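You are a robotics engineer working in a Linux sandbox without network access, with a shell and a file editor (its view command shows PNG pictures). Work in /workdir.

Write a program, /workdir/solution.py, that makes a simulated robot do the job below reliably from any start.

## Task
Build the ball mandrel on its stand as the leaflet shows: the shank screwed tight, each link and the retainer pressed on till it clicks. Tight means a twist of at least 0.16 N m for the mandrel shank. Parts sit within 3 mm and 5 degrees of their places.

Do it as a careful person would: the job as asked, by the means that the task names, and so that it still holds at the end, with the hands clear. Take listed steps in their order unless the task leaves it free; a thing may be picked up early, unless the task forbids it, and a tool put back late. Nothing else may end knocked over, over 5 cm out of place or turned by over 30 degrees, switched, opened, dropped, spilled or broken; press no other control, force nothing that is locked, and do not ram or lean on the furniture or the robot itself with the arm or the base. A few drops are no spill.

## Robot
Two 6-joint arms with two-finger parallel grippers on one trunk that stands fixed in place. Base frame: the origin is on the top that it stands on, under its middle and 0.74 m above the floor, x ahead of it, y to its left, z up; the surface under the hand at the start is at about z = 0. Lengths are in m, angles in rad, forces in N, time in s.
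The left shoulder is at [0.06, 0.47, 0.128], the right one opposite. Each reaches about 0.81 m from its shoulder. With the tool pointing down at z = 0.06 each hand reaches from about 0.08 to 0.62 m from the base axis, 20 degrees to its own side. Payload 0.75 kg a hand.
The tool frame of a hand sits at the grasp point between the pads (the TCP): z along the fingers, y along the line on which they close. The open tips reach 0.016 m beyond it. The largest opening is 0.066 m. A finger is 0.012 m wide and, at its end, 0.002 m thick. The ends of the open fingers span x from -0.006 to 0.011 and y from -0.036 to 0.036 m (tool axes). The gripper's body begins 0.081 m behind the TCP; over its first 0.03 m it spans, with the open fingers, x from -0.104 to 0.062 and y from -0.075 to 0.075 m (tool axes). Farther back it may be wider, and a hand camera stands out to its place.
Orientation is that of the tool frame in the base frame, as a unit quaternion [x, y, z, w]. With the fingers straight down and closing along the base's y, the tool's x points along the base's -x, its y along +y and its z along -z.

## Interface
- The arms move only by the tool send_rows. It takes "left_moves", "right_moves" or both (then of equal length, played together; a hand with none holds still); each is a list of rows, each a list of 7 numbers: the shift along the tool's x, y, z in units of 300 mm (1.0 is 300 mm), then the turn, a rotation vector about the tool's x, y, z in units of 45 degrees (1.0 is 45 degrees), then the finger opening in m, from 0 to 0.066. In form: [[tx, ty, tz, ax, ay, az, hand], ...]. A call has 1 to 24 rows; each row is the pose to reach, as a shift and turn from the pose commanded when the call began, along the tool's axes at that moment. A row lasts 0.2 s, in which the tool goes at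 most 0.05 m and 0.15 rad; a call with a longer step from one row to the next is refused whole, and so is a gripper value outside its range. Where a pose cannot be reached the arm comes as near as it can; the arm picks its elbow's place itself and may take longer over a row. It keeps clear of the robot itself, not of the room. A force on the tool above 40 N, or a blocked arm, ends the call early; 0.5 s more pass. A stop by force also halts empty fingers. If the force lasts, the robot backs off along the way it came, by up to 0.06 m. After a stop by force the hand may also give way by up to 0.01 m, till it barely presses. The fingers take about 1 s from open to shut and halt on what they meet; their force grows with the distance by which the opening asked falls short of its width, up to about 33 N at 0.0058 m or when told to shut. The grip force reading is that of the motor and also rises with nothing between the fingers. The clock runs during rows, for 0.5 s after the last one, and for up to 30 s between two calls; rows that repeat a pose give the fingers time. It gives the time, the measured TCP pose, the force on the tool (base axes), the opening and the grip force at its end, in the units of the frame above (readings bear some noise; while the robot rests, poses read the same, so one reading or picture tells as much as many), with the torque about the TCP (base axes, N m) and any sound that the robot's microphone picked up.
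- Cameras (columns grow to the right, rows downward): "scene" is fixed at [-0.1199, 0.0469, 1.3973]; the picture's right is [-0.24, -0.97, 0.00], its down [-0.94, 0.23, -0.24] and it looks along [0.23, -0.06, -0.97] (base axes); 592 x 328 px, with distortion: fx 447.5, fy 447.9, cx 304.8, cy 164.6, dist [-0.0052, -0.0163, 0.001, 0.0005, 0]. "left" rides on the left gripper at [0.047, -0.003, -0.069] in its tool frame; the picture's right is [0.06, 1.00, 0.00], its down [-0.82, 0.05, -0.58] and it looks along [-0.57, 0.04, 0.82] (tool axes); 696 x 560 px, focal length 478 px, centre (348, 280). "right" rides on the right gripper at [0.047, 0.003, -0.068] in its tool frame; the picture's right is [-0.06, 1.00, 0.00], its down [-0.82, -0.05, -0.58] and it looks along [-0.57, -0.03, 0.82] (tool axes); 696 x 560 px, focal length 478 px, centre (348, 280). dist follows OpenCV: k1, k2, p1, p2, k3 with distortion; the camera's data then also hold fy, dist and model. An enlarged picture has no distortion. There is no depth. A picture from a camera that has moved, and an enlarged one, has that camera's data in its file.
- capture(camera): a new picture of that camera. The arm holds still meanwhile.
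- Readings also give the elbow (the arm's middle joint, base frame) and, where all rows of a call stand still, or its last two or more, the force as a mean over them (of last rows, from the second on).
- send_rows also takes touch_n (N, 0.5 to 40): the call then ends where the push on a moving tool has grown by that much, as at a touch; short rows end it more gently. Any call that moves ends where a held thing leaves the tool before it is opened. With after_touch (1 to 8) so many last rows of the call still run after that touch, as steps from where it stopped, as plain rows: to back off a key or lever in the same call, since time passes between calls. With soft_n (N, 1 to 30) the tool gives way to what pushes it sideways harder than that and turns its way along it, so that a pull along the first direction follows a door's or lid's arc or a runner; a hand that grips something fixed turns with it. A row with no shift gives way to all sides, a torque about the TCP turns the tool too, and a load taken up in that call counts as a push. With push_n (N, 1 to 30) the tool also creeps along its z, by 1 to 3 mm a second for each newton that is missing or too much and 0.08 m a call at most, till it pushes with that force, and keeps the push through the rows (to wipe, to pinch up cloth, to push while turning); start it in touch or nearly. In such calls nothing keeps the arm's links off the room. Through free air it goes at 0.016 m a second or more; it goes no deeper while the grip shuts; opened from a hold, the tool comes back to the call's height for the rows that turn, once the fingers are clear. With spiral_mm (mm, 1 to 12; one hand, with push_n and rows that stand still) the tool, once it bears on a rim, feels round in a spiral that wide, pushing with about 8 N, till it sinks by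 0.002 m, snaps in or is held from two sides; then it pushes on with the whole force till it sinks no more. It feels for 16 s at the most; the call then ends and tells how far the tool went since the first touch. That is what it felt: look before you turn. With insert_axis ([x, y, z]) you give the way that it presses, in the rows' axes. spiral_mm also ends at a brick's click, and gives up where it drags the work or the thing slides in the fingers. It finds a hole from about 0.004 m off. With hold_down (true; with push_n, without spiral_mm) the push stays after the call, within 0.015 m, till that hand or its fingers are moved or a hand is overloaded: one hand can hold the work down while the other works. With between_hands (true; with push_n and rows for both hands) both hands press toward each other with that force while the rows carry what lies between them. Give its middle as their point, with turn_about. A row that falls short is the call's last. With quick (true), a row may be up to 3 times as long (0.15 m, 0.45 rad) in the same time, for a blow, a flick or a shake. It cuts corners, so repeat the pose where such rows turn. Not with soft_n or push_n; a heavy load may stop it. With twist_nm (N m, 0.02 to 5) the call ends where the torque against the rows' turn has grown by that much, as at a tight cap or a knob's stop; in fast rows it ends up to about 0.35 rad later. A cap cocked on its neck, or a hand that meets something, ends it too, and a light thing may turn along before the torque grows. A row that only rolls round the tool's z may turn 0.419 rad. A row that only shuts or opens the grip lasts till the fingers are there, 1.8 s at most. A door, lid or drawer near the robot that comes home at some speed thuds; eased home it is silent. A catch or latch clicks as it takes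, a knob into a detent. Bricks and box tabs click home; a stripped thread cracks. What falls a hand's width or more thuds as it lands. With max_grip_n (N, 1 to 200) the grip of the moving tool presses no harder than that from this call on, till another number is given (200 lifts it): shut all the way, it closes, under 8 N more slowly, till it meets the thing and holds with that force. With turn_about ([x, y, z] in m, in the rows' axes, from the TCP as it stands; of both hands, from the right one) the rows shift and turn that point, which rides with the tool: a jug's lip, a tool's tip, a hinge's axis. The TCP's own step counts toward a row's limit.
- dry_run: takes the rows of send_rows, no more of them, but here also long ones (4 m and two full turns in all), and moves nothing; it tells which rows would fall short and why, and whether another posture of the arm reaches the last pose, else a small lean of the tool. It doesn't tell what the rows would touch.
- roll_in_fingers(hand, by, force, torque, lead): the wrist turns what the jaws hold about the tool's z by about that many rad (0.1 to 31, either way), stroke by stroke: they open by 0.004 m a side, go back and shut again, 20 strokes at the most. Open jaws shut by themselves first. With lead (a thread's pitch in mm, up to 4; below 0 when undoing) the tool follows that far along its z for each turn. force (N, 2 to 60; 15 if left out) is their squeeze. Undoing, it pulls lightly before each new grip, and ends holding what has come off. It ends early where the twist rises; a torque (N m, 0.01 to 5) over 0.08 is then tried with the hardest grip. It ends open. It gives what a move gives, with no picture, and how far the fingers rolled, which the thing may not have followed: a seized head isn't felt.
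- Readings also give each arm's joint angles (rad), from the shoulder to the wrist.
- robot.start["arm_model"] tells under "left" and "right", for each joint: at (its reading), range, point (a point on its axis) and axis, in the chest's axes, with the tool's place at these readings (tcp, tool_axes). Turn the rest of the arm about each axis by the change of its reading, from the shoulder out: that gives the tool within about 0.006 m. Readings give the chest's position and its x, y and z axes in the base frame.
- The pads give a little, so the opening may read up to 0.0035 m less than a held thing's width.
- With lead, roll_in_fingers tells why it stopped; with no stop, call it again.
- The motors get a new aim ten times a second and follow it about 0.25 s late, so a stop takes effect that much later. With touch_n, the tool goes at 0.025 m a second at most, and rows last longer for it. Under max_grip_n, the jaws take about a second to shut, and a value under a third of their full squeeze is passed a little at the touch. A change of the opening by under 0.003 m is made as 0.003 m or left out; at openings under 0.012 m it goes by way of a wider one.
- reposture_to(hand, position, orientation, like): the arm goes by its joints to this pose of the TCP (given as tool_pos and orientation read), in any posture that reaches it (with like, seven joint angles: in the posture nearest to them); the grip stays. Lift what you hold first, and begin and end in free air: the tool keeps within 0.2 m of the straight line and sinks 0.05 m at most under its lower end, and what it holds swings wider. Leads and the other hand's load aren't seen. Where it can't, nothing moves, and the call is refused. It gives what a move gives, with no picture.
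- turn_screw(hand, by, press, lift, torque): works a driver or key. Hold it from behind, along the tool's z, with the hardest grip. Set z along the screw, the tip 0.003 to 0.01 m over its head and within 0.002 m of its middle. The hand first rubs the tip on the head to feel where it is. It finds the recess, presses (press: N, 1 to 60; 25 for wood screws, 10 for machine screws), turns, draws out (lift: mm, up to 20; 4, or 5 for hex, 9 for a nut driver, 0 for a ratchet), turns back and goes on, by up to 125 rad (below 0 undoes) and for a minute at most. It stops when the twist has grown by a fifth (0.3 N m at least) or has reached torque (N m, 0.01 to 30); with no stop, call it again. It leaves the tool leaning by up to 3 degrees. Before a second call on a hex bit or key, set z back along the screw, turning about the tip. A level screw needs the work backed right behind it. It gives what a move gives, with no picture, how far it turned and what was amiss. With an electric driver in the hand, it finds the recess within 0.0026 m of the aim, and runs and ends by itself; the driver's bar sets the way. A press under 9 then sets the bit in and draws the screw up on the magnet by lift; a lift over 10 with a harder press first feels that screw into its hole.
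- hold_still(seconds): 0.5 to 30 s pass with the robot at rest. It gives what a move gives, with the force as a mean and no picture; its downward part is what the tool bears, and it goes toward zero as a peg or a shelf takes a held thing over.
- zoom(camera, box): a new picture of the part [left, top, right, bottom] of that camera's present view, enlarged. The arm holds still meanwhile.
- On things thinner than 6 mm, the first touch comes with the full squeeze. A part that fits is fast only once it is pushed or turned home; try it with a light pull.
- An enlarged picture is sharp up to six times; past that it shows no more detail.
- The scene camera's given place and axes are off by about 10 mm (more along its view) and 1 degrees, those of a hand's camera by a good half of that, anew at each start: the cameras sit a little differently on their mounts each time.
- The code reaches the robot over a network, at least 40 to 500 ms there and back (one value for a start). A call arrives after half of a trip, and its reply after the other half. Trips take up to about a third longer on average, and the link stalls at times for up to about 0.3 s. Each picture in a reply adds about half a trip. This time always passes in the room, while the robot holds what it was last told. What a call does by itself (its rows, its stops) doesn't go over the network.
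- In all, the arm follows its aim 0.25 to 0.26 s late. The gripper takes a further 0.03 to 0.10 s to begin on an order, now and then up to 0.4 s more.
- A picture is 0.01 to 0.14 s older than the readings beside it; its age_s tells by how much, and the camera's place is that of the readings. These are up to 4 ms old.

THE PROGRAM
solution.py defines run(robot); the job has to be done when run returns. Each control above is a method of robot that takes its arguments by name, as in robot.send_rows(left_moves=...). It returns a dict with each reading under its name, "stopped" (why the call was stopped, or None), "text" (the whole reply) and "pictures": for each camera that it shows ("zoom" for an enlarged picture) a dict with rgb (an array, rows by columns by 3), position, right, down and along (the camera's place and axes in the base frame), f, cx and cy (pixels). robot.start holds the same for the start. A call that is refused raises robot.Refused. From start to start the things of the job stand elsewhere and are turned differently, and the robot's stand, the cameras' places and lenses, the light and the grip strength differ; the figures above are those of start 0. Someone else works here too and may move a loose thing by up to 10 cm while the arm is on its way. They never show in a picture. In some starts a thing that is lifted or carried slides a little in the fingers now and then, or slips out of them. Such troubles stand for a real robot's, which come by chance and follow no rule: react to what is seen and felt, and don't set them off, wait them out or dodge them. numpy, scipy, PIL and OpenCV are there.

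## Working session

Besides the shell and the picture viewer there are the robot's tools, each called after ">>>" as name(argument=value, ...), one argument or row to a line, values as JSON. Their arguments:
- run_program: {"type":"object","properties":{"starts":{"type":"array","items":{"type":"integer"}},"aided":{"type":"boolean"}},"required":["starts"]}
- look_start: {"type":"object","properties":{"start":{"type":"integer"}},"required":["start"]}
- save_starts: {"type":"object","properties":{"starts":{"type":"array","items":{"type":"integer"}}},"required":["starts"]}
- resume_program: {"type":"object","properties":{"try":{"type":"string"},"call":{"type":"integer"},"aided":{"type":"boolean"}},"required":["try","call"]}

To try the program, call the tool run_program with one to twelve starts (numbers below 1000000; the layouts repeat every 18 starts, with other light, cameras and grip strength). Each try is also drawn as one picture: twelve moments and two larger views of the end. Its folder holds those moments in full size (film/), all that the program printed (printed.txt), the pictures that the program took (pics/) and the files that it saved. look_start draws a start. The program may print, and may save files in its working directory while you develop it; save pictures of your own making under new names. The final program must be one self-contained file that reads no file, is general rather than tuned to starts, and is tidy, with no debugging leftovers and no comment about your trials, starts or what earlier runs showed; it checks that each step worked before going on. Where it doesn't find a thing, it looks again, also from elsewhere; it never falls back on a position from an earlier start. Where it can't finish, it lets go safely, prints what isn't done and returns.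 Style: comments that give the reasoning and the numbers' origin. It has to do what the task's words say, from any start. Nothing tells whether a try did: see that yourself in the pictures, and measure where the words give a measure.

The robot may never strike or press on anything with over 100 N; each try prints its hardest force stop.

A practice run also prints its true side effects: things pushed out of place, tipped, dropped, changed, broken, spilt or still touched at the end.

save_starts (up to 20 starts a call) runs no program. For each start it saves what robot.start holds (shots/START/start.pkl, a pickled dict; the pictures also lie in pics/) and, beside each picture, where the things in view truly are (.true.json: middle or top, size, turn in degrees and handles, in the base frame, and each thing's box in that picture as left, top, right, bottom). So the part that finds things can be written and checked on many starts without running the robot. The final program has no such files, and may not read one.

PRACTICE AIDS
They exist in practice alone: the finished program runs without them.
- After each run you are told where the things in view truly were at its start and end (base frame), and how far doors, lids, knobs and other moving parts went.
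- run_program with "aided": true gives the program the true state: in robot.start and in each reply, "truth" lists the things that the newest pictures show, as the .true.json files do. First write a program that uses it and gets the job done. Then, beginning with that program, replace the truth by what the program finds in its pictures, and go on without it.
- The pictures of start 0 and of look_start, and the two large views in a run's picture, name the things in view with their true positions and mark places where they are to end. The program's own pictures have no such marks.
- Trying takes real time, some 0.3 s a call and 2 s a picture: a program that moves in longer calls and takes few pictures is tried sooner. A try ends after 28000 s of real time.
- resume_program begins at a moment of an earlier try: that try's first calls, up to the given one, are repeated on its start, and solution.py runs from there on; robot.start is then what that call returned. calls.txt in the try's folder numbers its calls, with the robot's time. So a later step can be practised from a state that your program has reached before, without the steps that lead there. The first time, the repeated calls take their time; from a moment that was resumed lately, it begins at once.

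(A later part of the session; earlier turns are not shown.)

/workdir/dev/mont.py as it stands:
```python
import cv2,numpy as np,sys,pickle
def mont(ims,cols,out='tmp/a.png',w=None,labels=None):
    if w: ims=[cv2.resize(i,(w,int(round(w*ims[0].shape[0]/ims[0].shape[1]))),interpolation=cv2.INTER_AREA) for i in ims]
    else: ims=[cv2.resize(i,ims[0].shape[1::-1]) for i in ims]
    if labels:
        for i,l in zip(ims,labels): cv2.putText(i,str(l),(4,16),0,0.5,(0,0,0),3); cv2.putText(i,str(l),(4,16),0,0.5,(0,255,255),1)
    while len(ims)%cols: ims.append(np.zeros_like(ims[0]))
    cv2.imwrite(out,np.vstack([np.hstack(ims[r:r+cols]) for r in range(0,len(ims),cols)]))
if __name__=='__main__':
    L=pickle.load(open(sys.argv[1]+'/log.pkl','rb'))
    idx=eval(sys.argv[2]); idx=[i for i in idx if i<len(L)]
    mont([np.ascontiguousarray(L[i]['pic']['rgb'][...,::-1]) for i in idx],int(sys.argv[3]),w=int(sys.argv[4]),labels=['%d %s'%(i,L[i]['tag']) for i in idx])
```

```bash
cd /workdir && cat src/b_shapes.py; cat dev/harness.py; cat dev/ed.py dev/t16.py dev/ev.py
```

```text
# ---------------------------------------------------------------- shapes
# A shape gives the edges that an eye sees of it, and tells which points it hides.

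class Lathe:
    """A turned body. Its profile lists (radius, height) in mm, from the bottom round the
    outside to the top; a third entry marks a corner that shows no line (smooth shading)."""

    CELL = 0.1 * MM

    def __init__(self, profile):
        self.r, self.z = np.array([p[:2] for p in profile], float).T * MM
        self.sharp = np.array([len(p) == 2 for p in profile])
        self.radius, self.height = self.r.max(), self.z.max()
        self.middle = np.array([0, 0, (self.z.min() + self.height) / 2])
        corners = np.round(np.c_[self.r, self.z - self.z.min()] / self.CELL).astype(np.int32) + [0, 2]
        corners[corners[:, 0] == 0, 0] = -3
        solid = np.zeros(corners.max(0)[::-1] + 3, np.uint8)
        # Shrunk by a cell, so that a point on the surface does not hide itself.
        self.solid = cv2.erode(cv2.fillPoly(solid, [corners], 1), np.ones((3, 3), np.uint8)) > 0
        # Its bulk as a row of balls (x, y, z, radius) along the axis.
        rows = np.linspace(0, len(solid), 2 * int(self.height / 0.012 + 1) + 1).astype(int)[1::2]
        self.balls = np.array([[0, 0, self.z.min() + row * self.CELL,
                                np.flatnonzero(self.solid[row]).max() * self.CELL + MM] for row in rows])
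        self.bulk = np.average(self.balls[:, :3], 0, self.balls[:, 3] ** 2)

    def edges(self, eye, spacing):
        r, z = self.r, self.z
        dr, dz = np.diff(r), np.diff(z)
        away, height = np.hypot(eye[0], eye[1]), eye[2]
        points, tangents = [], []
        for k in np.flatnonzero(r > 0):
            count = max(8, int(2 * np.pi * r[k] / spacing))
            phi = (np.arange(count) + 0.5) * 2 * np.pi / count
            before, after = (dz[j] * (away * np.cos(phi) - r[j]) > dr[j] * (height - z[j])
                             for j in (max(k - 1, 0), min(k, len(dr) - 1)))
            phi = phi[(before | after) if self.sharp[k] else (before ^ after)]
            points.append(np.c_[r[k] * np.cos(phi), r[k] * np.sin(phi), z[k] + 0 * phi])
            tangents.append(np.c_[-np.sin(phi), np.cos(phi), 0 * phi])
        for k in np.flatnonzero(dz > 0):
            # Outline of a cone: where its surface turns away from the eye.
            cos = (r[k] - dr[k] * (z[k] - height) / dz[k]) / max(away, 1e-9)
            count = int(np.hypot(dr[k], dz[k]) / spacing + 0.5)
            if abs(cos) < 1 and count:
                t = (np.arange(count)[:, None] + 0.5) / count
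                for side in (-1, 1):
                    out = np.array([cos, side * np.sqrt(1 - cos * cos), 0])
                    points.append((r[k] + t * dr[k]) * out + (z[k] + t * dz[k]) * UP)
                    tangents.append(np.tile(unit(dr[k] * out + dz[k] * UP), (count, 1)))
        spin = rot(bearing(eye) * UP).T
        points, tangents = np.vstack(points) @ spin, np.vstack(tangents) @ spin
        seen = ~self.hides(eye, points)
        return points[seen], tangents[seen]

    def hides(self, eye, points):
        way = unit(eye - points)
        # Fine steps off the point itself, even ones through the body's bounding ball.
        reach = np.hypot(self.radius, self.height - self.middle[2])
        through = ((self.middle - points) * way).sum(1)[:, None] + np.linspace(-reach, reach, 30)
        steps = np.c_[np.tile(np.geomspace(0.4, 6, 8) * MM, (len(points), 1)), through]
        steps = np.clip(steps, 0.4 * MM, np.linalg.norm(eye - points, axis=1)[:, None])
        on_ray = points[:, None] + steps[..., None] * way[:, None]
        rows = np.round((on_ray[..., 2] - self.z.min()) / self.CELL).astype(int) + 2
        cols = np.round(np.hypot(on_ray[..., 0], on_ray[..., 1]) / self.CELL).astype(int)
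        last_row, last_col = np.array(self.solid.shape) - 1
        return self.solid[np.clip(rows, 0, last_row), np.minimum(cols, last_col)].any(1)


def along_lines(corners, spacing):
    """Points and tangents along an open line through the corners."""
    points, tangents = [], []
    for a, b in zip(corners[:-1], corners[1:]):
        count = max(1, int(norm(b - a) / spacing + 0.5))
        points.append(a + (np.arange(count)[:, None] + 0.5) / count * (b - a))
        tangents.append(np.tile(unit(b - a), (count, 1)))
    return np.vstack(points), np.vstack(tangents)


class Lines:
    """Edges that are seen from every side."""

    def __init__(self, *lines):
        self.lines = lines

    def edges(self, eye, spacing):
        return tuple(map(np.vstack, zip(*(along_lines(line, spacing) for line in self.lines))))

    def hides(self, eye, points):
        return np.zeros(len(points), bool)


class Block:
    """A convex body that only hides."""

    def __init__(self, corners):
        self.planes = ConvexHull(corners).equations

    def edges(self, eye, spacing):
        return np.zeros((0, 3)), np.zeros((0, 3))

    def hides(self, eye, points):
        start = points @ self.planes[:, :3].T + self.planes[:, 3]
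        rate = (eye - points) @ self.planes[:, :3].T
        cross = -start / np.where(abs(rate) < 1e-12, 1e-12, rate)
        enter = np.where(rate < 0, cross, 0).max(1)
        leave = np.where(rate >= 0, cross, 1).min(1)
        return np.maximum(enter, 0) < np.minimum(leave, 1)


class Plate(Lines):
    """The stand's plate, 80 x 120 x 12 mm. Its rounded rims show no crisp line, so only the
    outline counts: 1 mm over the foot of the sides that face the eye, 1 mm under the top of the others."""

    def __init__(self):
        super().__init__(np.array([[-40, -60, 1], [40, -60, 1], [40, 60, 1], [-40, 60, 1], [-40, -60, 1]]) * MM)

    def edges(self, eye, spacing):
        points, tangents = super().edges(eye, 2 * spacing)
        faces_eye = ((eye - points) * np.cross(tangents, UP)).sum(1) > 0
        points[~faces_eye, 2] = 11.2 * MM
        return points, tangents


class Group:
    """Shapes at fixed poses in one frame, which hide each other."""

    def __init__(self, members):
        self.members = list(members)

    def edges(self, eye, spacing):
        found = []
        for shape, pose in self.members:
            points, tangents = shape.edges(put(inv(pose), eye), spacing)
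            points, tangents = put(pose, points), tangents @ pose[:3, :3].T
            seen = ~Group(m for m in self.members if m[1] is not pose).hides(eye, points)
            found.append((points[seen], tangents[seen]))
        return tuple(map(np.vstack, zip(*found)))

    def hides(self, eye, points):
        hidden = np.zeros(len(points), bool)
        for shape, pose in self.members if len(points) else ():
            back = inv(pose)
            hidden |= shape.hides(put(back, eye), put(back, points))
        return hidden


# The parts' profiles, measured from close pictures of them.
SOFT = "smooth"


def pin(foot, ball):
    """The 16 mm shaft that takes a ball, and the ball end (of that radius) on top of it."""
    return [(8, foot), (8, foot + 16.8), (6.8, foot + 18), (0.72 * ball, foot + 18),
            (0.72 * ball, foot + 20, SOFT), (ball, foot + 22.5, SOFT), (ball, foot + 25, SOFT),
            (0.6 * ball, foot + 28), (0, foot + 28)]


def link(socket, ball):
    return Lathe([(0, 11), (socket, 11, SOFT), (socket, 1.2), (socket + 1.1, 0), (11.1, 0), (12, 0.9),
                  (12, 13.1), (11.1, 14)] + pin(14, ball))


SHAPES = {
    "shank": Lathe([(0, 18), (6.3, 18, SOFT), (6.3, 1.1), (7.4, 0), (18, 0), (19, 1), (19, 59), (18, 60)]
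                   + pin(60, 5.5)),
    "steel link": link(6.0, 5.0),
    "black link": link(5.3, 4.0),
    "ball": Lathe([(8.2, 16, SOFT), (8.2, 1), (9.2, 0), (16.7, 0), (18.1, 4.1, SOFT), (18.65, 8.5, SOFT),
                   (18.1, 12.9, SOFT), (16.7, 17), (9.2, 17), (8.2, 16)]),
    "retainer": Lathe([(0, 11), (4.3, 11, SOFT), (4.3, 1), (5.3, 0), (12, 0), (12, 12.5, SOFT), (10.5, 16),
                       (6, 17.5, SOFT), (0, 18)]),
}
POST_TOP, STUD_TOP = 40 * MM, 56 * MM
THREAD = [(6 if k % 2 else 4.9, 40 + 0.96 * k, SOFT) for k in range(14)]
POST = Lathe([(0, 12), (20, 12), (20, 20), (13, 22), (13, 40)] + THREAD + [(4.9, 53.5), (4.9, 56), (0, 56)])
HEXAGON = np.array([heading(k * np.pi / 3) for k in range(7)]) * 7.1 * MM
BOLTS = Lines(*(HEXAGON + np.array([x, y, 16]) * MM for x in (-27, 27) for y in (-47, 47)))
STAND = Group([(Plate(), frame()), (BOLTS, frame()), (POST, frame())])

# The leaflet is an A3 page that leans back on a strut; its y axis points to the back. Whatever
# stands behind it is out of sight, so its bulk takes in a good stretch there.
PAGE = np.array([[-210, -97, 0], [210, -97, 0], [210, 42, 265], [-210, 42, 265]]) * MM
LEAFLET_BULK = np.vstack([PAGE, PAGE * [1, 0, 1] + 0.35 * Y])

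# One finger in tool axes (mm; y from half the opening): its outline as the hand camera sees
# it, and the corners of its bulk.
FINGER_OUTLINE = np.array([[13.5, 12.2, -8.3], [8.5, 1.5, 16.2], [8.7, -0.1, 15.9], [-1.2, -0.1, 15.9],
                           [-17.1, 4.9, -22.5]]) * MM
FINGER_BULK = np.array([[9, -0.3, 16.5], [9, 1.9, 16.5], [-1.6, -0.3, 16.5], [-1.6, 1.9, 16.5],
                        [24, 5, -55], [23, 32, -55], [-31, 8, -55], [-28, 32, -55]]) * MM


def both_fingers(corners, opening):
    return [(corners + opening / 2 * Y) * [1, side, 1] for side in (-1, 1)]




# ======================= development harness (not part of the final program)
import pickle, sys, time
np.set_printoptions(precision=4, suppress=True, linewidth=200)
EVENTS=[]
def short(r): return ' | '.join(l for l in r['text'].split('\n') if not l.startswith(('left_','right_','chest','clock','left joints','right joints')))
class Spy:
    def __init__(s,robot): s._r=robot; s.start=robot.start; s.Refused=robot.Refused; s.n=0; s.truth=robot.start.get('truth'); s.last=robot.start; LOGT[0]=s
    def __getattr__(s,name):
        def call(**kw):
            s.n+=1
            r=getattr(s._r,name)(**kw)
            if r.get('truth') is not None: s.truth=r['truth']
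            if 'clock' in r: s.last=r
            EVENTS.append((s.n,name,kw,{k:v for k,v in r.items()}))
            return r
        return call
def dump(robot,**kw):
    for e in EVENTS:
        for p in e[3].get('pictures',{}).values():
            if isinstance(p['rgb'],np.ndarray): p['rgb']=None
    st=dict(robot.start); st['pictures']={k:{**p,'rgb':None} for k,p in st['pictures'].items()}
    pickle.dump(dict(start=st,events=EVENTS,**kw),open('log.pkl','wb'))
def thing(T,name,k=0): return [t for t in T if name in t['name']][k]
def checkpoint(job,name):
    robot=job.robot; job.robot=job.scene.robot=None
    for a in job.arms: a.robot=None
    pickle.dump((robot.n,job),open('ck_%s.pkl'%name,'wb'))
    job.robot=job.scene.robot=robot
    for a in job.arms: a.robot=robot
    log('checkpoint',name)
def restore(robot,path):
    class U(pickle.Unpickler):
        def find_class(s,m,n): return globals()[n] if n in globals() and isinstance(globals()[n],type) and not m.startswith(('numpy','scipy')) else super().find_class(m,n)
    import os
    st=pickle.load(open(os.path.dirname(path)+'/log.pkl','rb'))['start']
    for k,p in st['pictures'].items(): p['rgb']=np.zeros((328,592,3) if k=='scene' else (560,696,3),'u1')
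    robot.start=st
    n,job=U(open(path,'rb')).load(); job.robot=job.scene.robot=robot; robot.n=n
    for a in job.arms: a.robot=robot
    return job
import types
_m=types.ModuleType(__name__); 
def _register():
    if __name__ not in sys.modules or not hasattr(sys.modules[__name__],'Arm'):
        _m.__dict__.update(globals()); sys.modules[__name__]=_m
SHOTS=[0]
def snap(tag,view,*things):
    im=(255*(view.rgb[...,::-1]/255.)**0.7).astype('u1').copy()
    for shape,pose in things:
        sp=max(0.4e-3,7*view.depth(pose[:3,3])/view.f)
        for u in outline(view,shape,pose,sp)[1]: cv2.circle(im,tuple(np.round(u*16).astype(int)),14,(0,255,0),-1,cv2.LINE_AA,4)
    SHOTS[0]+=1; cv2.imwrite('s%03d_%s.jpg'%(SHOTS[0],tag.replace(' ','_')),im)
def true_part(t):
    kind={'mandrel ball':'ball','mandrel shank':'shank','steel mandrel link':'steel link','black mandrel link':'black link','blue ball retainer':'retainer'}.get(t['name'])
    return kind and Part(kind,resting(SHAPES[kind],t['centre'],t['yaw']*DEG,t['tilt']*DEG))
def fmt(g): return (np.asarray(g)/doubt(1,1)).round(1)
LOGT=[None]
def log(*a):
    r=LOGT[0]
    with open('log.txt','a') as f: print(('%4d %6.1f'%(r.n,r.last.get('clock',0)) if r else ''),*a,file=f)
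def sub(path, *pairs):
    s=open(path).read()
    for a,b in pairs:
        assert s.count(a)==1,(path,a,s.count(a))
        s=s.replace(a,b)
    open(path,'w').write(s)
def between(path,a,b,new):
    s=open(path).read(); assert s.count(a)==1,(a,s.count(a)); i=s.index(a); j=s.index(b,i)
    open(path,'w').write(s[:i]+new+s[j:])
import sys; sys.path.insert(0,'/workdir/dev')
from lib import *
D=load(sys.argv[1]); a,b=int(sys.argv[2]),int(sys.argv[3]); st=D['start']
ch={h:Chain(st['arm_model'][h],frame(st['chest position'])) for h in('left','right')}
aim={h:rpose(st,h) for h in ch}
for n,name,kw,r in D['events']:
    if name!='send_rows': continue
    h='left' if 'left_moves' in kw else 'right'
    row=np.array(kw[h+'_moves'][-1]); old=aim[h]
    aim[h]=aim[h]@frame(row[:3]*0.3,rot(row[3:6]*np.pi/4))
    if a<=n<=b:
        q=rq(r,h); qa=ch[h].inverse(aim[h],q)
        print(n,h[0],len(kw[h+'_moves']),'step',fmt(gap(aim[h],old)),'at',(rpose(r,h)[:3,3]/MM).round(1),'q',q.round(2),'lead',None if qa is None else (qa-ch[h].inverse(rpose(r,h),q)).round(3)[:5],'F',r[h+'_ft_force'],'STOP' if r['stopped'] else '')
    if r['stopped'] or 'out of reach' in r['text']: aim[h]=rpose(r,h)
import sys,glob,re,os
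for d in sorted(glob.glob('/workdir/runs/%s*'%sys.argv[1]),key=lambda d:int(d.split('start')[1])):
    L=open(d+'/log.txt').read().split('\n') if os.path.exists(d+'/log.txt') else []
    print('==',os.path.basename(d),'L%d'%(int(d.split('start')[1])%18),open(d+'/printed.txt').read()[-400:].strip())
    for l in L:
        if re.search(r'TROUBLE|clear_up|put down|no watch|unsettled|NOTE',l) or ('!!' in l and not re.search('heard: snap$|torque grew',l)) or ('stock' in l and '{}' not in l): print('  ',l[:150])
    print('   snaps',sum(l.count('snap') for l in L if 'heard:' in l),'insp',' '.join(re.findall(r'([-0-9.e]+) *\]',l)[0] for l in L if ' inspect ' in l),'| tw',[l.split()[3] for l in L if ' twist ' in l][-1:], 'push',[re.findall(r'\] ([0-9.]+) \[',l)[0] for l in L if ' push ' in l and 'snap' in l])
```

```bash
cd /workdir && python3 dev/ev.py 030 | grep -v unsettled | cut -c1-170; grep -n "pick shank" -A14 runs/030_start68/log.txt | cut -c1-200 | head -70
```

```text
== 030_start47 L11 The mandrel is built.
    144  256.7   !! left stops so far: 1, the hardest at 40 N | stopped in row 2 (left hand): the force on the tool passed its limit at 40 N (the reading
    144  256.7 TROUBLE the left hand met something
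    151  274.7 put down shank [0.216 0.129 0.024] 90
    179  321.5   !! left stops so far: 1, the hardest at 40 N | stopped in row 6 (left hand): the held thing left the tool; the commanded pose is now the
    179  321.5 TROUBLE the shank slipped out of the fingers
    473  803.4   !! right heard: snap | stops so far: 1, the hardest at 40 N
    598 1006.6   !! right heard: snap | stops so far: 1, the hardest at 40 N
    725 1205.0   !! right heard: snap | stops so far: 1, the hardest at 40 N
   snaps 3 insp 7.04 0.02 -0.34 1.14 0.1 0.01 1.31 -0.65 -0.15 1.99 0.04 | tw ['0.26'] push ['14.1', '16.2', '26.0']
== 030_start56 L2 The mandrel is built.
   snaps 3 insp 7.08 0.04 0.05 1.14 0.18 0.03 1.27 -0.54 -0.25 1.84 0.27 | tw ['0.29'] push ['22.6', '18.9', '15.0']
== 030_start57 L3 The mandrel is built.
     84  166.9 TROUBLE the shank is no longer where it was
     93  181.2 TROUBLE the shank lies otherwise than it seemed
     99  197.8 TROUBLE the shank lies otherwise than it seemed
    109  219.7 TROUBLE the shank is no longer where it was
    118  233.4 TROUBLE the shank lies otherwise than it seemed
    124  249.9 TROUBLE the shank lies otherwise than it seemed
    135  274.2 TROUBLE the shank is no longer where it was
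    234  413.3 stock; missing {'shank': 1}
   snaps 3 insp 7.13 -0.17 -0.03 1.35 -0.25 -0.15 1.14 -0.41 -0.2 1.64 0.43 | tw ['0.25'] push ['19.5', '18.5', '29.1']
== 030_start58 L4 The mandrel is built.
    484  673.3 TROUBLE the retainer is no longer where it was
   snaps 3 insp 7.17 0.07 -0.24 1.24 -0.14 -0.1 1.09 -0.42 -0.2 1.83 0.16 | tw ['0.41'] push ['18.2', '20.5', '29.5']
== 030_start59 L5 The mandrel is built.
    256  433.2   !! right stops so far: 1, the hardest at 40 N | stopped in row 3 (right hand): the force on the tool passed its limit at 40 N (the readi
    256  433.2 TROUBLE the right hand met something
    263  447.9 put down steel link [ 0.241 -0.179  0.019] 103
    401  650.2   !! left heard: snap | stops so far: 1, the hardest at 40 N
    527  843.0   !! left heard: snap | stops so far: 1, the hardest at 40 N
    661 1043.8   !! left heard: snap | stops so far: 1, the hardest at 40 N
   snaps 3 insp 7.01 0.12 -0.34 0.93 -0.47 -0.35 0.84 -0.6 -0.17 1.72 0.25 | tw ['0.3'] push ['16.2', '20.2', '25.4']
== 030_start60 L6 The mandrel is built.
    424  711.8 TROUBLE the ball sat askew
    426  715.8 put down ball [0.148 0.083 0.021] 1
   snaps 3 insp 7.2 -0. -0.24 0.73 0.43 12.81 -0. 1.08 -0.53 -0.22 1.74 0.35 | tw ['0.29'] push ['24.4', '15.2', '30.9']
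== 030_start61 L7 The mandrel is built.
   snaps 3 insp 7.17 -0.02 -0.08 1.37 -0.75 -0.45 1.24 -0.4 -0.18 1.75 0.34 | tw ['0.25'] push ['16.7', '24.2', '17.9']
== 030_start62 L8 The mandrel is built.
   snaps 3 insp 7.09 0.08 -0.4 0.95 0.28 -0.04 1.25 -0.33 -0.22 1.58 0.12 | tw ['0.52'] push ['15.5', '14.8', '25.3']
== 030_start63 L9 The mandrel is built.
    396  576.9 put down black link [ 0.221 -0.074  0.021] 103
   snaps 3 insp 7.09 -0.04 -0.48 0.75 -0.15 -0.18 0.94 -0.65 -0.2 1.42 0.05 | tw ['0.32'] push ['17.3', '16.7', '21.1']
== 030_start64 L10 The mandrel is built.
   snaps 3 insp 7.23 0.06 -0.17 1.07 0.18 0.04 1.2 -0.33 -0.13 1.79 0.39 | tw ['0.3'] push ['12.5', '22.2', '16.5']
== 030_start65 L11 The mandrel is built.
   snaps 3 insp 7.02 0.24 -0.13 1.17 -0.31 -0.2 1.15 -0.71 -0.25 1.89 0.23 | tw ['0.29'] push ['17.1', '19.2', '17.0']
== 030_start68 L14 The mandrel is built.
     66  111.6   !! right stops so far: 1, the hardest at 40 N | stopped in row 5 (right hand): the force on the tool passed its limit at 40 N (the readi
     69  114.4   !! right stops so far: 2, the hardest at 40 N | stopped in row 7 (right hand): the force on the tool passed its limit at 40 N (the readi
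     69  114.4 TROUBLE the right arm was stopped on its way
     71  116.7   !! right stops so far: 3, the hardest at 40 N | stopped in row 7 (right hand): the force on the tool passed its limit at 40 N (the readi
     71  116.7   clear_up: the right arm was stopped on its way
     73  119.1   !! right stops so far: 4, the hardest at 40 N | stopped in row 8 (right hand): the force on the tool passed its limit at 40 N (the readi
     73  119.1   clear_up: the right arm was stopped on its way
     75  121.5   !! right stops so far: 5, the hardest at 40 N | stopped in row 8 (right hand): the force on the tool passed its limit at 40 N (the readi
     75  121.5   clear_up: the right arm was stopped on its way
     75  121.5 TROUBLE there is no way to the stand with the shank
     77  123.6   !! right stops so far: 6, the hardest at 40 N | stopped in row 7 (right hand): the force on the tool passed its limit at 40 N (the readi
     77  123.6   clear_up: the right arm was stopped on its way
     81  136.5 TROUBLE there is no way to the stand with the shank
     84  144.8 put down shank [ 0.154 -0.25   0.026] 90
    285  451.9   !! right stops so far: 6, the hardest at 40 N | stopped in row 8 (right hand): the held thing left the tool; the commanded pose is now t
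    285  451.9 TROUBLE the ball slipped out of the fingers
    435  654.7   !! right heard: snap | stops so far: 6, the hardest at 40 N
    562  831.4   !! right heard: snap | stops so far: 6, the hardest at 40 N
    707 1026.8   !! right heard: snap | stops so far: 6, the hardest at 40 N
   snaps 3 insp 7.48 0.05 -0.4 1.19 -0.67 -0.29 1.23 -0.78 -0.18 1.79 0.12 | tw ['0.29'] push ['16.9', '17.8', '13.6']
25:  51   93.0 pick shank right slant 105 cost 13.45 open 0.056 [ 0.69  0.97  0.7  -0.01  1.21  0.04] [ 0.544 -0.072  0.019]
26-  52   93.0   loose 0.92 [-0.3 -0.5 -0.9] -0.41 0.9
27-  57   99.9   loose 0.9 [-0.7  0.  -0.5] -0.38 0.88
28-  65  110.0   shut 0.0374 [ 0.5  0.   1.9  0.1 -0.5 -0. ] 0.1
29-  66  111.6   !! right stops so far: 1, the hardest at 40 N | stopped in row 5 (right hand): the force on the tool passed its limit at 40 N (the readings are from after the stop); the commanded pos
30-  67  111.6   held 0.91 [2.8 0.  6.2] slant 101.8 side 0.5 w 0.0374
31-  69  114.4   !! right stops so far: 2, the hardest at 40 N | stopped in row 7 (right hand): the force on the tool passed its limit at 40 N (the readings are from after the stop); the commanded pos
32-  69  114.4 TROUBLE the right arm was stopped on its way
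33-  71  116.7   !! right stops so far: 3, the hardest at 40 N | stopped in row 7 (right hand): the force on the tool passed its limit at 40 N (the readings are from after the stop); the commanded pos
34-  71  116.7   clear_up: the right arm was stopped on its way
35-  73  119.1   !! right stops so far: 4, the hardest at 40 N | stopped in row 8 (right hand): the force on the tool passed its limit at 40 N (the readings are from after the stop); the commanded pos
36-  73  119.1   clear_up: the right arm was stopped on its way
37-  75  121.5   !! right stops so far: 5, the hardest at 40 N | stopped in row 8 (right hand): the force on the tool passed its limit at 40 N (the readings are from after the stop); the commanded pos
38-  75  121.5   clear_up: the right arm was stopped on its way
39-  75  121.5 TROUBLE there is no way to the stand with the shank
--
64: 166  257.0 pick shank right slant 65 cost 1.62 open 0.056 [0.85 0.05 2.34 0.42 1.05 0.71] [ 0.152 -0.249  0.019]
65- 168  258.1   loose 0.83 [-2.  -1.  -1.7] 0.07 0.58
66- 172  263.9   loose 0.79 [-0.3  0.5 -1.3] -0.0 0.65
67- 176  269.4   shut 0.037 [ 0.1 -0.6  0.5 -0.1  0.1 -0.2] 3.5
68- 178  271.7   held 0.8 [3.3 0.  7. ] slant 63.8 side 0.0 w 0.037
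69- 183  293.1 carry shank 130 0.5 [ 0.57  0.92  0.96  1.1   1.54 -1.91]
70- 185  298.0   watch left 0.33
71- 189  300.4   held 0.79 [ 3.7  0.  11.9] slant 64.1 side 0.0 w 0.037
72- 189  300.4    view 0.73 0.88 len 246 126 stack [-0.5 -0.2 -0.7] seen [ 0.8 -1.8  1. ] tilt [-0.8 -0.  -0. ]
73- 189  300.4   mouth off [ 0.9 -1.3  1.1] at [-2.3  2.4  7.3]
74- 189  300.4      [  2.3  -2.4 -23.3   0.3   0.5] -3.1 -3.1
75- 190  302.7      [  1.4  -1.9 -20.4   0.2  -0.1] -3.5 -3.1
76- 191  304.0      [  0.8  -0.5 -19.    0.2  -0.1] -3.0 -3.0
77- 192  305.2      [  0.2  -0.  -18.2   0.1   0.1] -2.2 -2.2
78- 193  306.5      [ -0.3   1.2 -12.4   0.1  -0.6] -4.0 -2.2
```

```bash
cd /workdir && python3 dev/t16.py 030_start68 58 86; echo; python3 dev/t16.py 030_start47 136 146; echo;  python3 dev/t16.py 030_start59 246 258; cat dev/lib.py | head -40; cat src/d_chain.py
```

```text
58 r 4 step [  4.4   3.2 -18.5  -0.1  -0.   -0. ] at [546.3 -77.7  38.1] q [ 0.68  0.94  0.7  -0.01  1.25  0.05] lead [ 0.003 -0.004  0.013 -0.009 -0.021] F [-11.3, -9.0, -0.1] 
59 r 3 step [ 0.5  0.5 -9.6 -0.2  0.2  0. ] at [548.1 -75.9  30.7] q [ 0.68  0.96  0.7  -0.01  1.23  0.05] lead [ 0.003 -0.001  0.013 -0.009 -0.012] F [-6.7, -4.5, 1.9] 
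60 r 2 step [-0.8 -0.9 -3.8 -0.3  0.4 -0. ] at [548.2 -76.6  26.9] q [ 0.68  0.96  0.7  -0.01  1.23  0.06] lead [ 0.001 -0.001  0.013 -0.001 -0.008] F [-5.1, -3.9, 1.1] 
61 r 2 step [-0.9 -0.4 -1.  -0.   0.4 -0.2] at [546.7 -77.6  24.1] q [ 0.68  0.97  0.71 -0.01  1.24  0.06] lead [ 0.001 -0.003  0.01   0.001 -0.009] F [-13.2, -10.5, 0.6] 
62 r 2 step [ 0.2  0.4  1.1  0.2 -0.  -0.1] at [546.5 -76.7  24. ] q [ 0.68  0.97  0.71 -0.01  1.23  0.06] lead [ 0.    -0.008  0.016 -0.001 -0.013] F [-11.1, -9.4, 0.2] 
63 r 2 step [ 0.8  0.1  4.9  0.4 -0.5 -0. ] at [546.6 -76.6  22.3] q [ 0.68  0.97  0.72 -0.01  1.22  0.06] lead [-0.    -0.017  0.013 -0.002 -0.008] F [9.5, 7.6, 0.8] 
64 r 2 step [ 0.7 -0.   5.8  0.2 -0.4 -0. ] at [546.2 -76.9  24.8] q [ 0.68  0.97  0.7  -0.01  1.24  0.06] lead [-0.001 -0.029  0.028 -0.003 -0.024] F [-6.5, -4.9, -3.5] 
65 r 2 step [0. 0. 0. 0. 0. 0.] at [546.5 -77.1  23.7] q [ 0.68  0.97  0.71 -0.    1.24  0.06] lead [ 0.001 -0.029  0.023 -0.007 -0.018] F [-7.2, -5.0, -0.1] 
66 r 9 step [-15.3 -12.6  75.    0.    0.    0. ] at [538.2 -83.8  24.3] q [ 0.68  0.95  0.73 -0.    1.27  0.06] lead [ 0.001 -0.155  0.019 -0.006  0.069] F [-2.2, -1.2, 0.0] STOP
69 r 24 step [ -9.9  -8.  266.5  15.6 -19.3   0. ] at [538.3 -83.9  24.3] q [ 0.68  0.95  0.73 -0.01  1.27  0.06] lead [ 0.    -0.429 -0.005  0.     0.003] F [2.7, 0.9, 0.2] STOP
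71 r 24 step [-56.4  -8.2 120.4   5.3  -5.3  -9.1] at [537.5 -85.1  24.1] q [ 0.68  0.95  0.74 -0.01  1.27  0.06] lead [ 0.069 -0.407  0.36  -0.051 -0.081] F [1.1, 0.7, -0.4] STOP
73 r 24 step [ -12.6 -146.5  148.7   -2.3    3.4  -11.3] at [ 535.9 -115.3   24.8] q [ 0.64  0.91  0.8  -0.    1.32  0.05] lead [-0.167 -0.395  0.217  0.001  0.178] F [3.7, 3.5, 1.7] STOP
75 r 24 step [ -28.1 -155.2  166.1   -1.5    2.7  -12.1] at [ 534.2 -145.9   25.6] q [ 0.6   0.87  0.86 -0.    1.35  0.05] lead [-0.18  -0.447  0.234 -0.001  0.203] F [0.3, -0.7, 0.3] STOP
77 r 24 step [-104.5    0.2  116.2    4.1   -5.5  -29. ] at [ 533.7 -145.6   26.1] q [ 0.6   0.87  0.87 -0.    1.35  0.05] lead [ 0.15  -0.495  0.483 -0.078 -0.084] F [2.4, 2.4, 0.3] STOP
79 r 24 step [ -47.  -162.8  184.9   -0.9    1.6  -13.1] at [ 489.4 -307.4  199. ] q [0.36 0.35 1.19 0.   1.6  0.04] lead [ 0.002 -0.022 -0.006 -0.005  0.012] F [13.5, 5.7, -2.6] 
80 r 24 step [-158.1 -130.8  109.9   -0.5    2.   -13.6] at [ 330.4 -440.5  316.8] q [ 0.1  -0.24  1.53  0.01  1.87  0.02] lead [ 0.013 -0.001 -0.013 -0.011  0.015] F [7.1, 0.1, 0.1] 
81 r 5 step [-32.5 -13.6   8.5  -0.    0.3  -2.3] at [ 297.1 -454.9  325.3] q [ 0.06 -0.34  1.59  0.01  1.91  0.02] lead [ 0.018  0.005 -0.019 -0.011  0.02 ] F [8.1, 0.2, -0.7] 
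83 r 24 step [ -53.1  165.1 -162.9   -3.   -10.1  -10.5] at [ 242.1 -289.4  168.3] q [ 0.9  -0.35  2.14 -0.16  1.31  1.08] lead [ 0.002  0.014 -0.006 -0.001  0.002] F [0.5, 1.0, -1.0] 
84 r 9 step [-87.1  32.6 -91.2   1.2  -3.3  -0.7] at [ 156.5 -256.3   75.2] q [ 1.34 -0.27  2.42 -0.27  1.    1.64] lead [-0.01   0.006 -0.009  0.02   0.005] F [-0.2, 1.6, -1.6] 
85 r 5 step [ -0.5   2.8 -35.7   0.1   0.8   0.2] at [ 156.7 -252.6   40. ] q [ 1.33 -0.17  2.47 -0.29  0.86  1.68] lead [-0.011  0.005 -0.008  0.029  0.007] F [-0.3, 0.7, -0.6] 
86 r 3 step [-0.6 -1.8 -1.6 -0.6  0.4 -0.2] at [ 157.1 -254.4   38.2] q [ 1.33 -0.17  2.47 -0.29  0.86  1.67] lead [-0.01   0.005 -0.009  0.034  0.011] F [0.2, 1.2, -1.7] 

137 l 3 step [0.  0.  8.5 0.  0.  0. ] at [287.1 -73.4 102.9] q [ 1.5   0.87  1.06 -1.27  1.41  1.78] lead [ 0.005 -0.006 -0.009  0.018  0.004] F [1.0, -6.7, 0.6] 
138 l 2 step [-1.5  0.2  6.4 -0.1  0.2 -0.1] at [287.  -73.  102.9] q [ 1.5   0.87  1.06 -1.27  1.41  1.78] lead [ 0.007 -0.016 -0.011  0.02   0.009] F [3.5, -5.9, -3.2] 
139 l 3 step [-1.4 -0.1  9.7 -0.4  0.  -0.2] at [284.  -72.5 100.3] q [ 1.5   0.87  1.06 -1.25  1.41  1.77] lead [ 0.006 -0.033 -0.01   0.002  0.011] F [4.3, -5.8, -10.2] 
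140 l 3 step [ 0.8 -0.2 11.7 -0.7 -0.8 -0.1] at [283.9 -72.3 100.6] q [ 1.5   0.87  1.06 -1.25  1.41  1.77] lead [ 0.006 -0.048 -0.011 -0.012  0.013] F [3.8, -23.0, -16.5] 
141 l 3 step [ 0.8 -0.1 11.5 -0.7 -0.8 -0.1] at [282.7 -72.7 103.4] q [ 1.51  0.87  1.06 -1.26  1.42  1.75] lead [ 0.003 -0.064 -0.009 -0.016  0.008] F [2.7, -30.6, -16.4] 
142 l 3 step [ 1.8  0.2  9.5 -1.6 -0.4  0.2] at [283.6 -72.7 106.1] q [ 1.51  0.87  1.06 -1.27  1.42  1.76] lead [ 0.001 -0.076 -0.011 -0.012  0.006] F [2.7, -32.7, -19.8] 
143 l 2 step [ 1.1  0.3  7.4 -1.2  0.1  0.1] at [283.5 -72.9 106.9] q [ 1.51  0.87  1.06 -1.27  1.42  1.76] lead [-0.002 -0.091 -0.008 -0.011 -0.   ] F [2.3, -31.7, -20.8] 
144 l 2 step [ 1.2  0.4  6.8 -1.1  0.1  0.1] at [283.6 -72.8 106.4] q [ 1.51  0.87  1.06 -1.26  1.42  1.77] lead [-0.003 -0.102 -0.009 -0.015 -0.001] F [-0.2, 3.6, -3.1] STOP
145 l 3 step [-0.2  0.  26.2 -0.9  5.4  0. ] at [281.5 -70.7 106.5] q [ 1.5   0.84  1.04 -1.16  1.41  1.67] lead [-0.003 -0.036 -0.019 -0.     0.004] F [-0.2, -2.2, -11.5] 
146 l 3 step [ 2.8 -0.8 22.2 -2.4 -0.   0.2] at [283.1 -73.  127.9] q [ 1.49  0.81  1.02 -1.15  1.41  1.66] lead [-0.004 -0.039 -0.011 -0.009 -0.   ] F [1.0, -3.9, -11.1] 

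246 r 3 step [-0.3 -0.1 -1.5 -0.   0.1  0.1] at [292.4  22.3 140.5] q [ 0.77  0.78  1.18  1.32  1.59 -1.94] lead [-0.004  0.007  0.006  0.002 -0.002] F [-1.5, -1.5, 2.8] 
247 r 3 step [-0.3 -0.1 -1.5 -0.  -0.   0.1] at [291.7  22.8 139.1] q [ 0.77  0.78  1.18  1.32  1.59 -1.94] lead [-0.005  0.008  0.004  0.001  0.001] F [-3.6, -2.4, 2.7] 
248 r 3 step [ 0.2 -0.5 -1.5 -0.  -0.   0.1] at [291.6  22.8 138.9] q [ 0.77  0.79  1.18  1.32  1.59 -1.95] lead [-0.006  0.01   0.004 -0.003  0.002] F [-2.1, -0.3, 3.9] 
249 r 3 step [ 0.3 -0.4 -1.5 -0.2 -0.   0. ] at [291.5  22.9 138.6] q [ 0.77  0.79  1.18  1.32  1.59 -1.95] lead [-0.007  0.01   0.004 -0.007  0.001] F [-4.5, -1.6, 5.2] 
250 r 3 step [-0.   0.  -2.6 -0.3 -0.1  0. ] at [291.8  23.5 137.8] q [ 0.77  0.79  1.18  1.32  1.59 -1.95] lead [-0.006  0.01   0.006 -0.015 -0.002] F [-3.8, -1.5, 6.5] 
253 r 3 step [ 0.   0.  13.3  0.   0.   0. ] at [291.6  23.7 135.7] q [ 0.77  0.79  1.17  1.32  1.59 -1.93] lead [-0.008 -0.013 -0.    -0.007  0.008] F [0.5, 3.9, -2.4] 
254 r 3 step [ 0.1 -1.2 12.5  0.7 -0.8 -0. ] at [291.5  23.7 135.8] q [ 0.77  0.79  1.17  1.31  1.59 -1.92] lead [-0.01  -0.036  0.002 -0.002  0.012] F [10.2, 16.9, -10.3] 
255 r 3 step [-0.2 -1.6 15.   1.1 -0.7  0. ] at [291.5  23.8 136.2] q [ 0.77  0.79  1.17  1.31  1.58 -1.92] lead [-0.013 -0.061 -0.     0.004  0.021] F [11.2, 20.0, -17.4] 
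256 r 3 step [-0.5 -1.9 14.4  1.4 -0.8  0.1] at [291.3  23.8 138.4] q [ 0.77  0.79  1.17  1.31  1.59 -1.92] lead [-0.016 -0.085  0.003  0.009  0.024] F [-2.5, -3.0, -0.1] STOP
257 r 3 step [ 0.9 -0.7 32.9  1.2 -0.6  0.2] at [290.8  22.9 156.5] q [ 0.77  0.76  1.16  1.31  1.6  -1.88] lead [-0.002 -0.017 -0.017  0.006  0.008] F [0.0, 0.9, -6.0] 
258 r 2 step [ 1.1 -0.2 12.4  0.9 -0.4  0.1] at [291.8  23.2 169. ] q [ 0.77  0.75  1.13  1.32  1.62 -1.86] lead [-0.003 -0.023 -0.01   0.003  0.001] F [0.5, 1.8, -5.2] 
import glob, pickle, sys, os, time
for _f in sorted(glob.glob('/workdir/src/*.py')): exec(compile(open(_f).read(),_f,'exec'))
from mont import mont
np.set_printoptions(precision=4, suppress=True, linewidth=200)
def load(run):
    run=glob.glob(f'/workdir/runs/{run}*')[0] if not os.path.isdir(run) else run
    D=pickle.load(open(run+'/log.pkl','rb')); files=sorted(f for f in glob.glob(run+'/pics/*.png') if not os.path.basename(f).startswith('000'))
    for k,p in D['start']['pictures'].items(): p['rgb']=Lazy(f'{run}/pics/000_{k}.png')
    i=0
    for e in D['events']:
        for p in e[3].get('pictures',{}).values(): p['rgb']=Lazy(files[i]); i+=1
    D['dir']=run
    return D
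class Lazy:
    def __init__(s,f): s.f=f
def pic(e):
    p=dict(list(e[3]['pictures'].values())[0]) if isinstance(e,tuple) else dict(e)
    p['rgb']=np.ascontiguousarray(cv2.imread(p['rgb'].f)[...,::-1]); return p
def base(v,scale=1): return cv2.resize((255*(v.rgb[...,::-1]/255.)**0.7).astype('u1'),None,fx=scale,fy=scale,interpolation=cv2.INTER_CUBIC)
def draw(v,shape,pose,im=None,col=(0,255,0),scale=1,sp=None):
    if im is None: im=base(v,scale)
    sp=sp or max(0.5e-3,5*v.depth(pose[:3,3])/v.f/scale)
    for u in (outline(v,shape,pose,sp)[1]+.5)*scale-.5: cv2.circle(im,tuple(np.round(u*16).astype(int)),12,col,-1,cv2.LINE_AA,4)
    return im
def rpose(r,h): return frame(r[h+'_tool_pos'],Rotation.from_quat(r[h+'_orientation']).as_matrix())
def rq(r,h): return np.array(r[h+'_joint angles'])[Chain.MOVING]
def log(*a): pass
def snap(*a): pass
def fmt(g): return (np.asarray(g)/doubt(1,1)).round(1)
def ck(run,name):
    class U(pickle.Unpickler):
        def find_class(s,m,n): return globals()[n] if n in globals() and isinstance(globals()[n],type) and not m.startswith(('numpy','scipy')) else super().find_class(m,n)
    return U(open(glob.glob(f'/workdir/runs/{run}*')[0]+'/ck_%s.pkl'%name,'rb')).load()
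# ---------------------------------------------------------------- an arm's kinematics

class Chain:
    """The six joints that move, from robot.start["arm_model"], as they lie at zero readings:
    waist, shoulder and elbow place the wrist, where the axes of the last three meet."""

    MOVING = [0, 1, 3, 4, 5, 6]

    def __init__(self, model, chest):
        self.range = np.array(model["range"])[self.MOVING]
        axes, points, back = [], [], chest
        for j in self.MOVING:
            axes.append(np.round(back[:3, :3] @ model["axis"][j]))
            points.append(put(back, model["point"][j]))
            back = turned(back, -model["at"][j] * axes[-1], points[-1])
        self.axes, self.points = np.array(axes), np.array(points)
        self.tool = frame(put(back, model["tcp"]))
        self.shoulder, elbow, self.wrist = self.points[[1, 2, 4]]
        self.upper, self.lean = norm(elbow - self.shoulder), np.arctan2(*(elbow - self.shoulder)[[0, 2]])
        self.fore, self.hand = norm(self.wrist - elbow), norm(self.tool[:3, 3] - self.wrist)

    def links(self, joints):
        """For each joint, how all beyond it has moved from the zero posture."""
        poses, pose = [], np.eye(4)
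        for angle, axis, point in zip(joints, self.axes, self.points):
            turn = cv2.Rodrigues(angle * axis)[0]
            pose = pose @ frame(point - turn @ point, turn)
            poses.append(pose)
        return poses

    def forward(self, joints):
        return self.links(joints)[-1] @ self.tool

    def jacobian(self, joints, point=(0, 0, 0)):
        """How a point (tool axes) shifts and the tool turns with each joint."""
        links = self.links(joints)
        tcp = put(links[-1] @ self.tool, point)
        axes = np.array([link[:3, :3] @ axis for link, axis in zip(links, self.axes)])
        points = np.array([put(link, point) for link, point in zip(links, self.points)])
        return np.c_[np.cross(axes, tcp - points), axes].T

    def inverse(self, pose, near=None):
        """Joints for a tool pose, elbow up; of the wrist's two ways the one nearer to near.
        None where the arm is too short."""
        wrist = pose[:3, 3] - self.hand * pose[:3, 2] - self.shoulder
        span = norm(wrist)
        cos = (span ** 2 - self.upper ** 2 - self.fore ** 2) / (2 * self.upper * self.fore)
        if abs(cos) >= 1:
            return None
        bend = np.arccos(cos)
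        waist = bearing(wrist)
        shoulder = (np.arctan2(np.hypot(*wrist[:2]), wrist[2]) - self.lean
                    - np.arctan2(self.fore * np.sin(bend), self.upper + self.fore * cos))
        elbow = bend + self.lean
        rest = (cv2.Rodrigues(waist * UP)[0] @ cv2.Rodrigues((shoulder + elbow) * Y)[0]).T @ pose[:3, :3]
        roll, tilt = np.arctan2(rest[1, 2], rest[0, 2]), np.arccos(np.clip(rest[2, 2], -1, 1))
        spin = np.arctan2(rest[2, 1], -rest[2, 0])
        ways = np.array([[waist, shoulder, elbow, roll, tilt, spin],
                         [waist, shoulder, elbow, wrap(roll + np.pi), -tilt, wrap(spin + np.pi)]]) * self.axes.sum(1)
        return ways[0] if near is None else min(ways, key=lambda way: abs(way - near)[3:].sum())

    def room(self, joints):
        """How far (rad) the joints are from their limits."""
        return float(np.minimum(joints - self.range[:, 0], self.range[:, 1] - joints).min())
```

```bash
cd /workdir && cat dev/run6.py; sed -n 1,12p dev/run5.py; grep -n "" runs/030_start47/log.txt | sed -n '/ 12[0-9] /,/ 146 /p' | cut -c1-170 | head -50; grep -n "" runs/030_start59/log.txt | awk '$2>=236 && $2<=256' | cut -c1-170
```

```text
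def run(robot):
    robot = Spy(robot); _register()
    for c in ('scene', 'left', 'right'):
        r = robot.capture(camera=c)
        cv2.imwrite('v_%s.png' % c, cv2.resize(r['pictures'][c]['rgb'][..., ::-1], None, fx=(1.7 if c == 'scene' else 1), fy=(1.7 if c == 'scene' else 1)))
    for k in range(2):
        r = robot.hold_still(seconds=2)
        print(r['text'][:900])


def run(robot):
    robot = Spy(robot); _register()
    job = restore(robot, CK)
    step = Arm.step
    def spy_step(arm, by, pace=0.03, rest=1, **kw):
        step(arm, by, pace, rest, **kw)
        if rest == 3:
            v = arm.look()
            t = [t for t in robot.truth if KIND in t['name']]
            log('      truth', t and {k: t[0][k] for k in t[0] if k in ('centre', 'tilt', 'yaw')}, arm.opening)
78: 120  222.7      [  0.9   1.  -27.4   0.1  -0. ] -6.6 -6.6
79: 121  224.2      [ -0.4   0.5 -27.7   0.4   0. ] -4.5 -4.5
80: 122  225.7      [ -0.5   0.2 -27.9  -0.    0.2] -3.9 -3.9
81: 123  227.2      [ -0.6   0.4 -27.   -0.    0.2] -3.4 -3.4
82: 124  228.7      [ -0.5   0.6 -26.7   0.1   0. ] -3.0 -3.0
83: 125  230.2      [ -0.6  -0.9 -22.3  -0.2   0.2] -3.3 -3.0
84: 126  231.7      [ -0.3  -0.2 -20.5  -0.2  -0.1] -3.8 -3.0
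85: 127  233.2      [ -0.4  -0.5 -19.7   0.1  -0.1] -3.5 -3.0
86: 128  234.6      [ -0.3  -0.2 -19.2   0.2  -0.2] -2.8 -2.8
87: 129  236.2      [ -0.   -0.2 -17.9   0.2  -0.2] -2.2 -2.2
88: 130  237.7      [ -0.7  -0.  -15.6  -0.    0.3] -0.6 -2.2
89: 131  239.1      [ -0.8   0.2 -15.6  -0.2   0.4] 0.6 -2.2
90: 132  240.6      [ -0.8   0.2 -15.6  -0.2   0.4] 1.1 -2.2
91: 133  242.1      [ -0.8   0.2 -15.6  -0.2   0.5] 3.2 -2.2
92: 134  243.6      [ -0.7   0.2 -15.4  -0.2   0.3] 4.2 -2.2
93: 136  243.6   held 0.64 [ 7.2 -0.   7.7] slant 70.2 side 0.2 w 0.0374
94: 136  243.6    view 0.81 0.76 len 221 217 stack [-0.2 -0.9 -1.5] seen [ 1.  -1.3  0.6] tilt [-0.3  0.4  0. ]
95: 136  243.6   mouth off [0.6 0.1 0.1] at [ 2.9 -0.2 -0.5]
96: 144  256.7   !! left stops so far: 1, the hardest at 40 N | stopped in row 2 (left hand): the force on the tool passed its limit at 40 N (the readings are from after 
97: 144  256.7 TROUBLE the left hand met something
98: 151  274.7 put down shank [0.216 0.129 0.024] 90
99: 153  277.9      [ -1.4   0.2 -16.   -0.1   0.2] -1.8 -1.8
100: 154  279.4      [ -0.6  -0.5 -13.3  -0.3  -0.2] -2.9 -1.8
101: 155  280.9      [  0.6  -0.8 -12.1  -0.4  -0.2] -2.0 -1.8
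102: 156  282.4      [  0.5  -0.5 -11.   -0.4  -0.3] -2.5 -1.8
103: 157  283.8      [-0.   0.9 -9.8 -0.1 -0. ] -1.6 -1.6
104: 158  285.3      [ 0.4  0.2 -8.1 -0.1 -0. ] -1.5 -1.6
105: 159  286.8      [ 0.7 -0.1 -4.9 -0.4 -0.2] -1.9 -1.6
106: 160  288.3      [ 0.7 -0.3 -4.8 -0.1 -0.3] 1.3 -1.6
107: 161  289.8      [ 0.7 -0.6 -3.2 -0.2 -0.5] 4.7 -1.6
108: 168  298.6   identified shank 0.81 [0.202 0.128 0.019] 90 [0.46 0.59]
109: 168  298.6 stock; missing {}
110: 170  306.9 pick shank left slant 65 cost 1.9 open 0.056 [0.99 0.43 1.74 0.33 1.28 0.69] [0.202 0.128 0.019]
111: 172  308.2   loose 0.71 [ 1.8  1.4 -0.8] 0.42 0.78
112: 175  313.5   loose 0.74 [-0.4 -0.6 -0.6] 0.31 0.85
113: 178  319.0   shut 0.0372 [-0.2 -0.4  0.4 -0.   0.1  0.1] 4.6
114: 179  321.5   !! left stops so far: 1, the hardest at 40 N | stopped in row 6 (left hand): the held thing left the tool; the commanded pose is now the measured one
115: 179  321.5 TROUBLE the shank slipped out of the fingers
116: 183  325.7   identified shank 0.78 [0.198 0.134 0.019] 90 [0.47 0.59]
117: 183  325.7 stock; missing {}
118: 185  333.5 pick shank left slant 65 cost 1.88 open 0.056 [0.99 0.41 1.78 0.34 1.27 0.69] [0.198 0.134 0.019]
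119: 187  334.9   loose 0.68 [ 2.1  1.7 -1.9] 0.45 0.79
120: 190  340.0   loose 0.74 [-0.7 -0.6 -0.5] 0.33 0.85
121: 193  345.3   shut 0.0372 [-0.5 -0.1  0.   0.1 -0.   0. ] 5.4
122: 195  347.8   held 0.68 [ 5.3 -0.1  9.5] slant 64.4 side -0.1 w 0.0372
123: 198  358.1 carry shank 0 0.48 [ 1.5   0.87  1.07 -1.17  1.36  1.88]
124: 200  363.4   watch right 0.38
125: 204  366.2   held 0.74 [ 7.7 -0.1 11.6] slant 63.1 side 0.2 w 0.0369
126: 204  366.2    view 0.74 0.93 len 258 135 stack [-0.2 -0.3 -1.7] seen [ 0.7 -1.3  0.8] tilt [1.  0.7 0. ]
127: 204  366.2   mouth off [0.3 0.1 0.3] at [ 1.9 -1.   5. ]
127: 239  408.5   held 0.83 [3.3 0.1 8.5] slant 77.4 side 0.8 w 0.0233
128: 239  408.5    view 0.66 0.82 len 345 158 stack [ 1.5 -0.7  1.5] seen [0.5 1.6 0.4] tilt [-0.3 -0.3  0. ]
129: 239  408.5    view 0.75 0.83 len 65 197 stack [ 1.2 -2.2 -0.4] seen [-1.2  2.2  0.4] tilt [ 0. -0. -0.]
130: 239  408.5   mouth off [0.4 0.7 0.1] at [ 0.1 -1.1  9.3]
131: 239  408.5      [ -0.1   1.1 -19.4   0.   -0.2] 1.7 1.7
132: 240  412.1      [ -0.9  -0.9 -17.3   0.2  -0.1] 1.3 1.7
133: 241  413.5      [ -0.7  -1.2 -15.8   0.    0. ] 1.2 1.7
134: 242  414.8      [  0.7   0.  -10.9   0.1  -0.2] -0.0 1.7
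135: 243  416.1      [  0.6  -0.1 -10.7   0.   -0. ] -0.1 1.7
136: 244  417.5      [ -0.2   0.3 -10.2  -0.2   0.2] 1.7 1.7
137: 245  418.8      [-0.5 -0.1 -8.1 -0.1  0.1] 1.7 1.7
138: 246  420.2      [-0.4 -0.1 -7.8 -0.1 -0. ] 2.8 1.7
139: 247  421.6      [ 0.3 -0.6 -6.4 -0.1 -0. ] 3.3 1.7
140: 248  422.9      [ 0.4 -0.6 -6.2 -0.3 -0. ] 3.4 1.7
141: 249  424.2      [ 0.5 -0.8 -6.  -0.3 -0.1] 4.9 1.7
142: 250  425.6      [ 0.2 -1.4 -5.2 -0.5 -0.3] 5.8 1.7
143: 252  425.6   held 0.72 [3.4 0.1 8.5] slant 77.3 side 0.8 w 0.0233
144: 252  425.6    view 0.68 0.87 len 277 156 stack [ 1.5 -0.6  1.5] seen [0.6 1.  2.4] tilt [-0.3 -0.3  0. ]
145: 252  425.6    view 0.72 0.82 len 36 169 stack [ 0.3 -2.1 -0.9] seen [-0.3  2.   0.9] tilt [-0. -0. -0.]
146: 252  425.6   mouth off [ 0.3 -1.1  1.6] at [-0.3 -2.2 -5.3]
147: 256  433.2   !! right stops so far: 1, the hardest at 40 N | stopped in row 3 (right hand): the force on the tool passed its limit at 40 N (the readings are from aft
148: 256  433.2 TROUBLE the right hand met something
```

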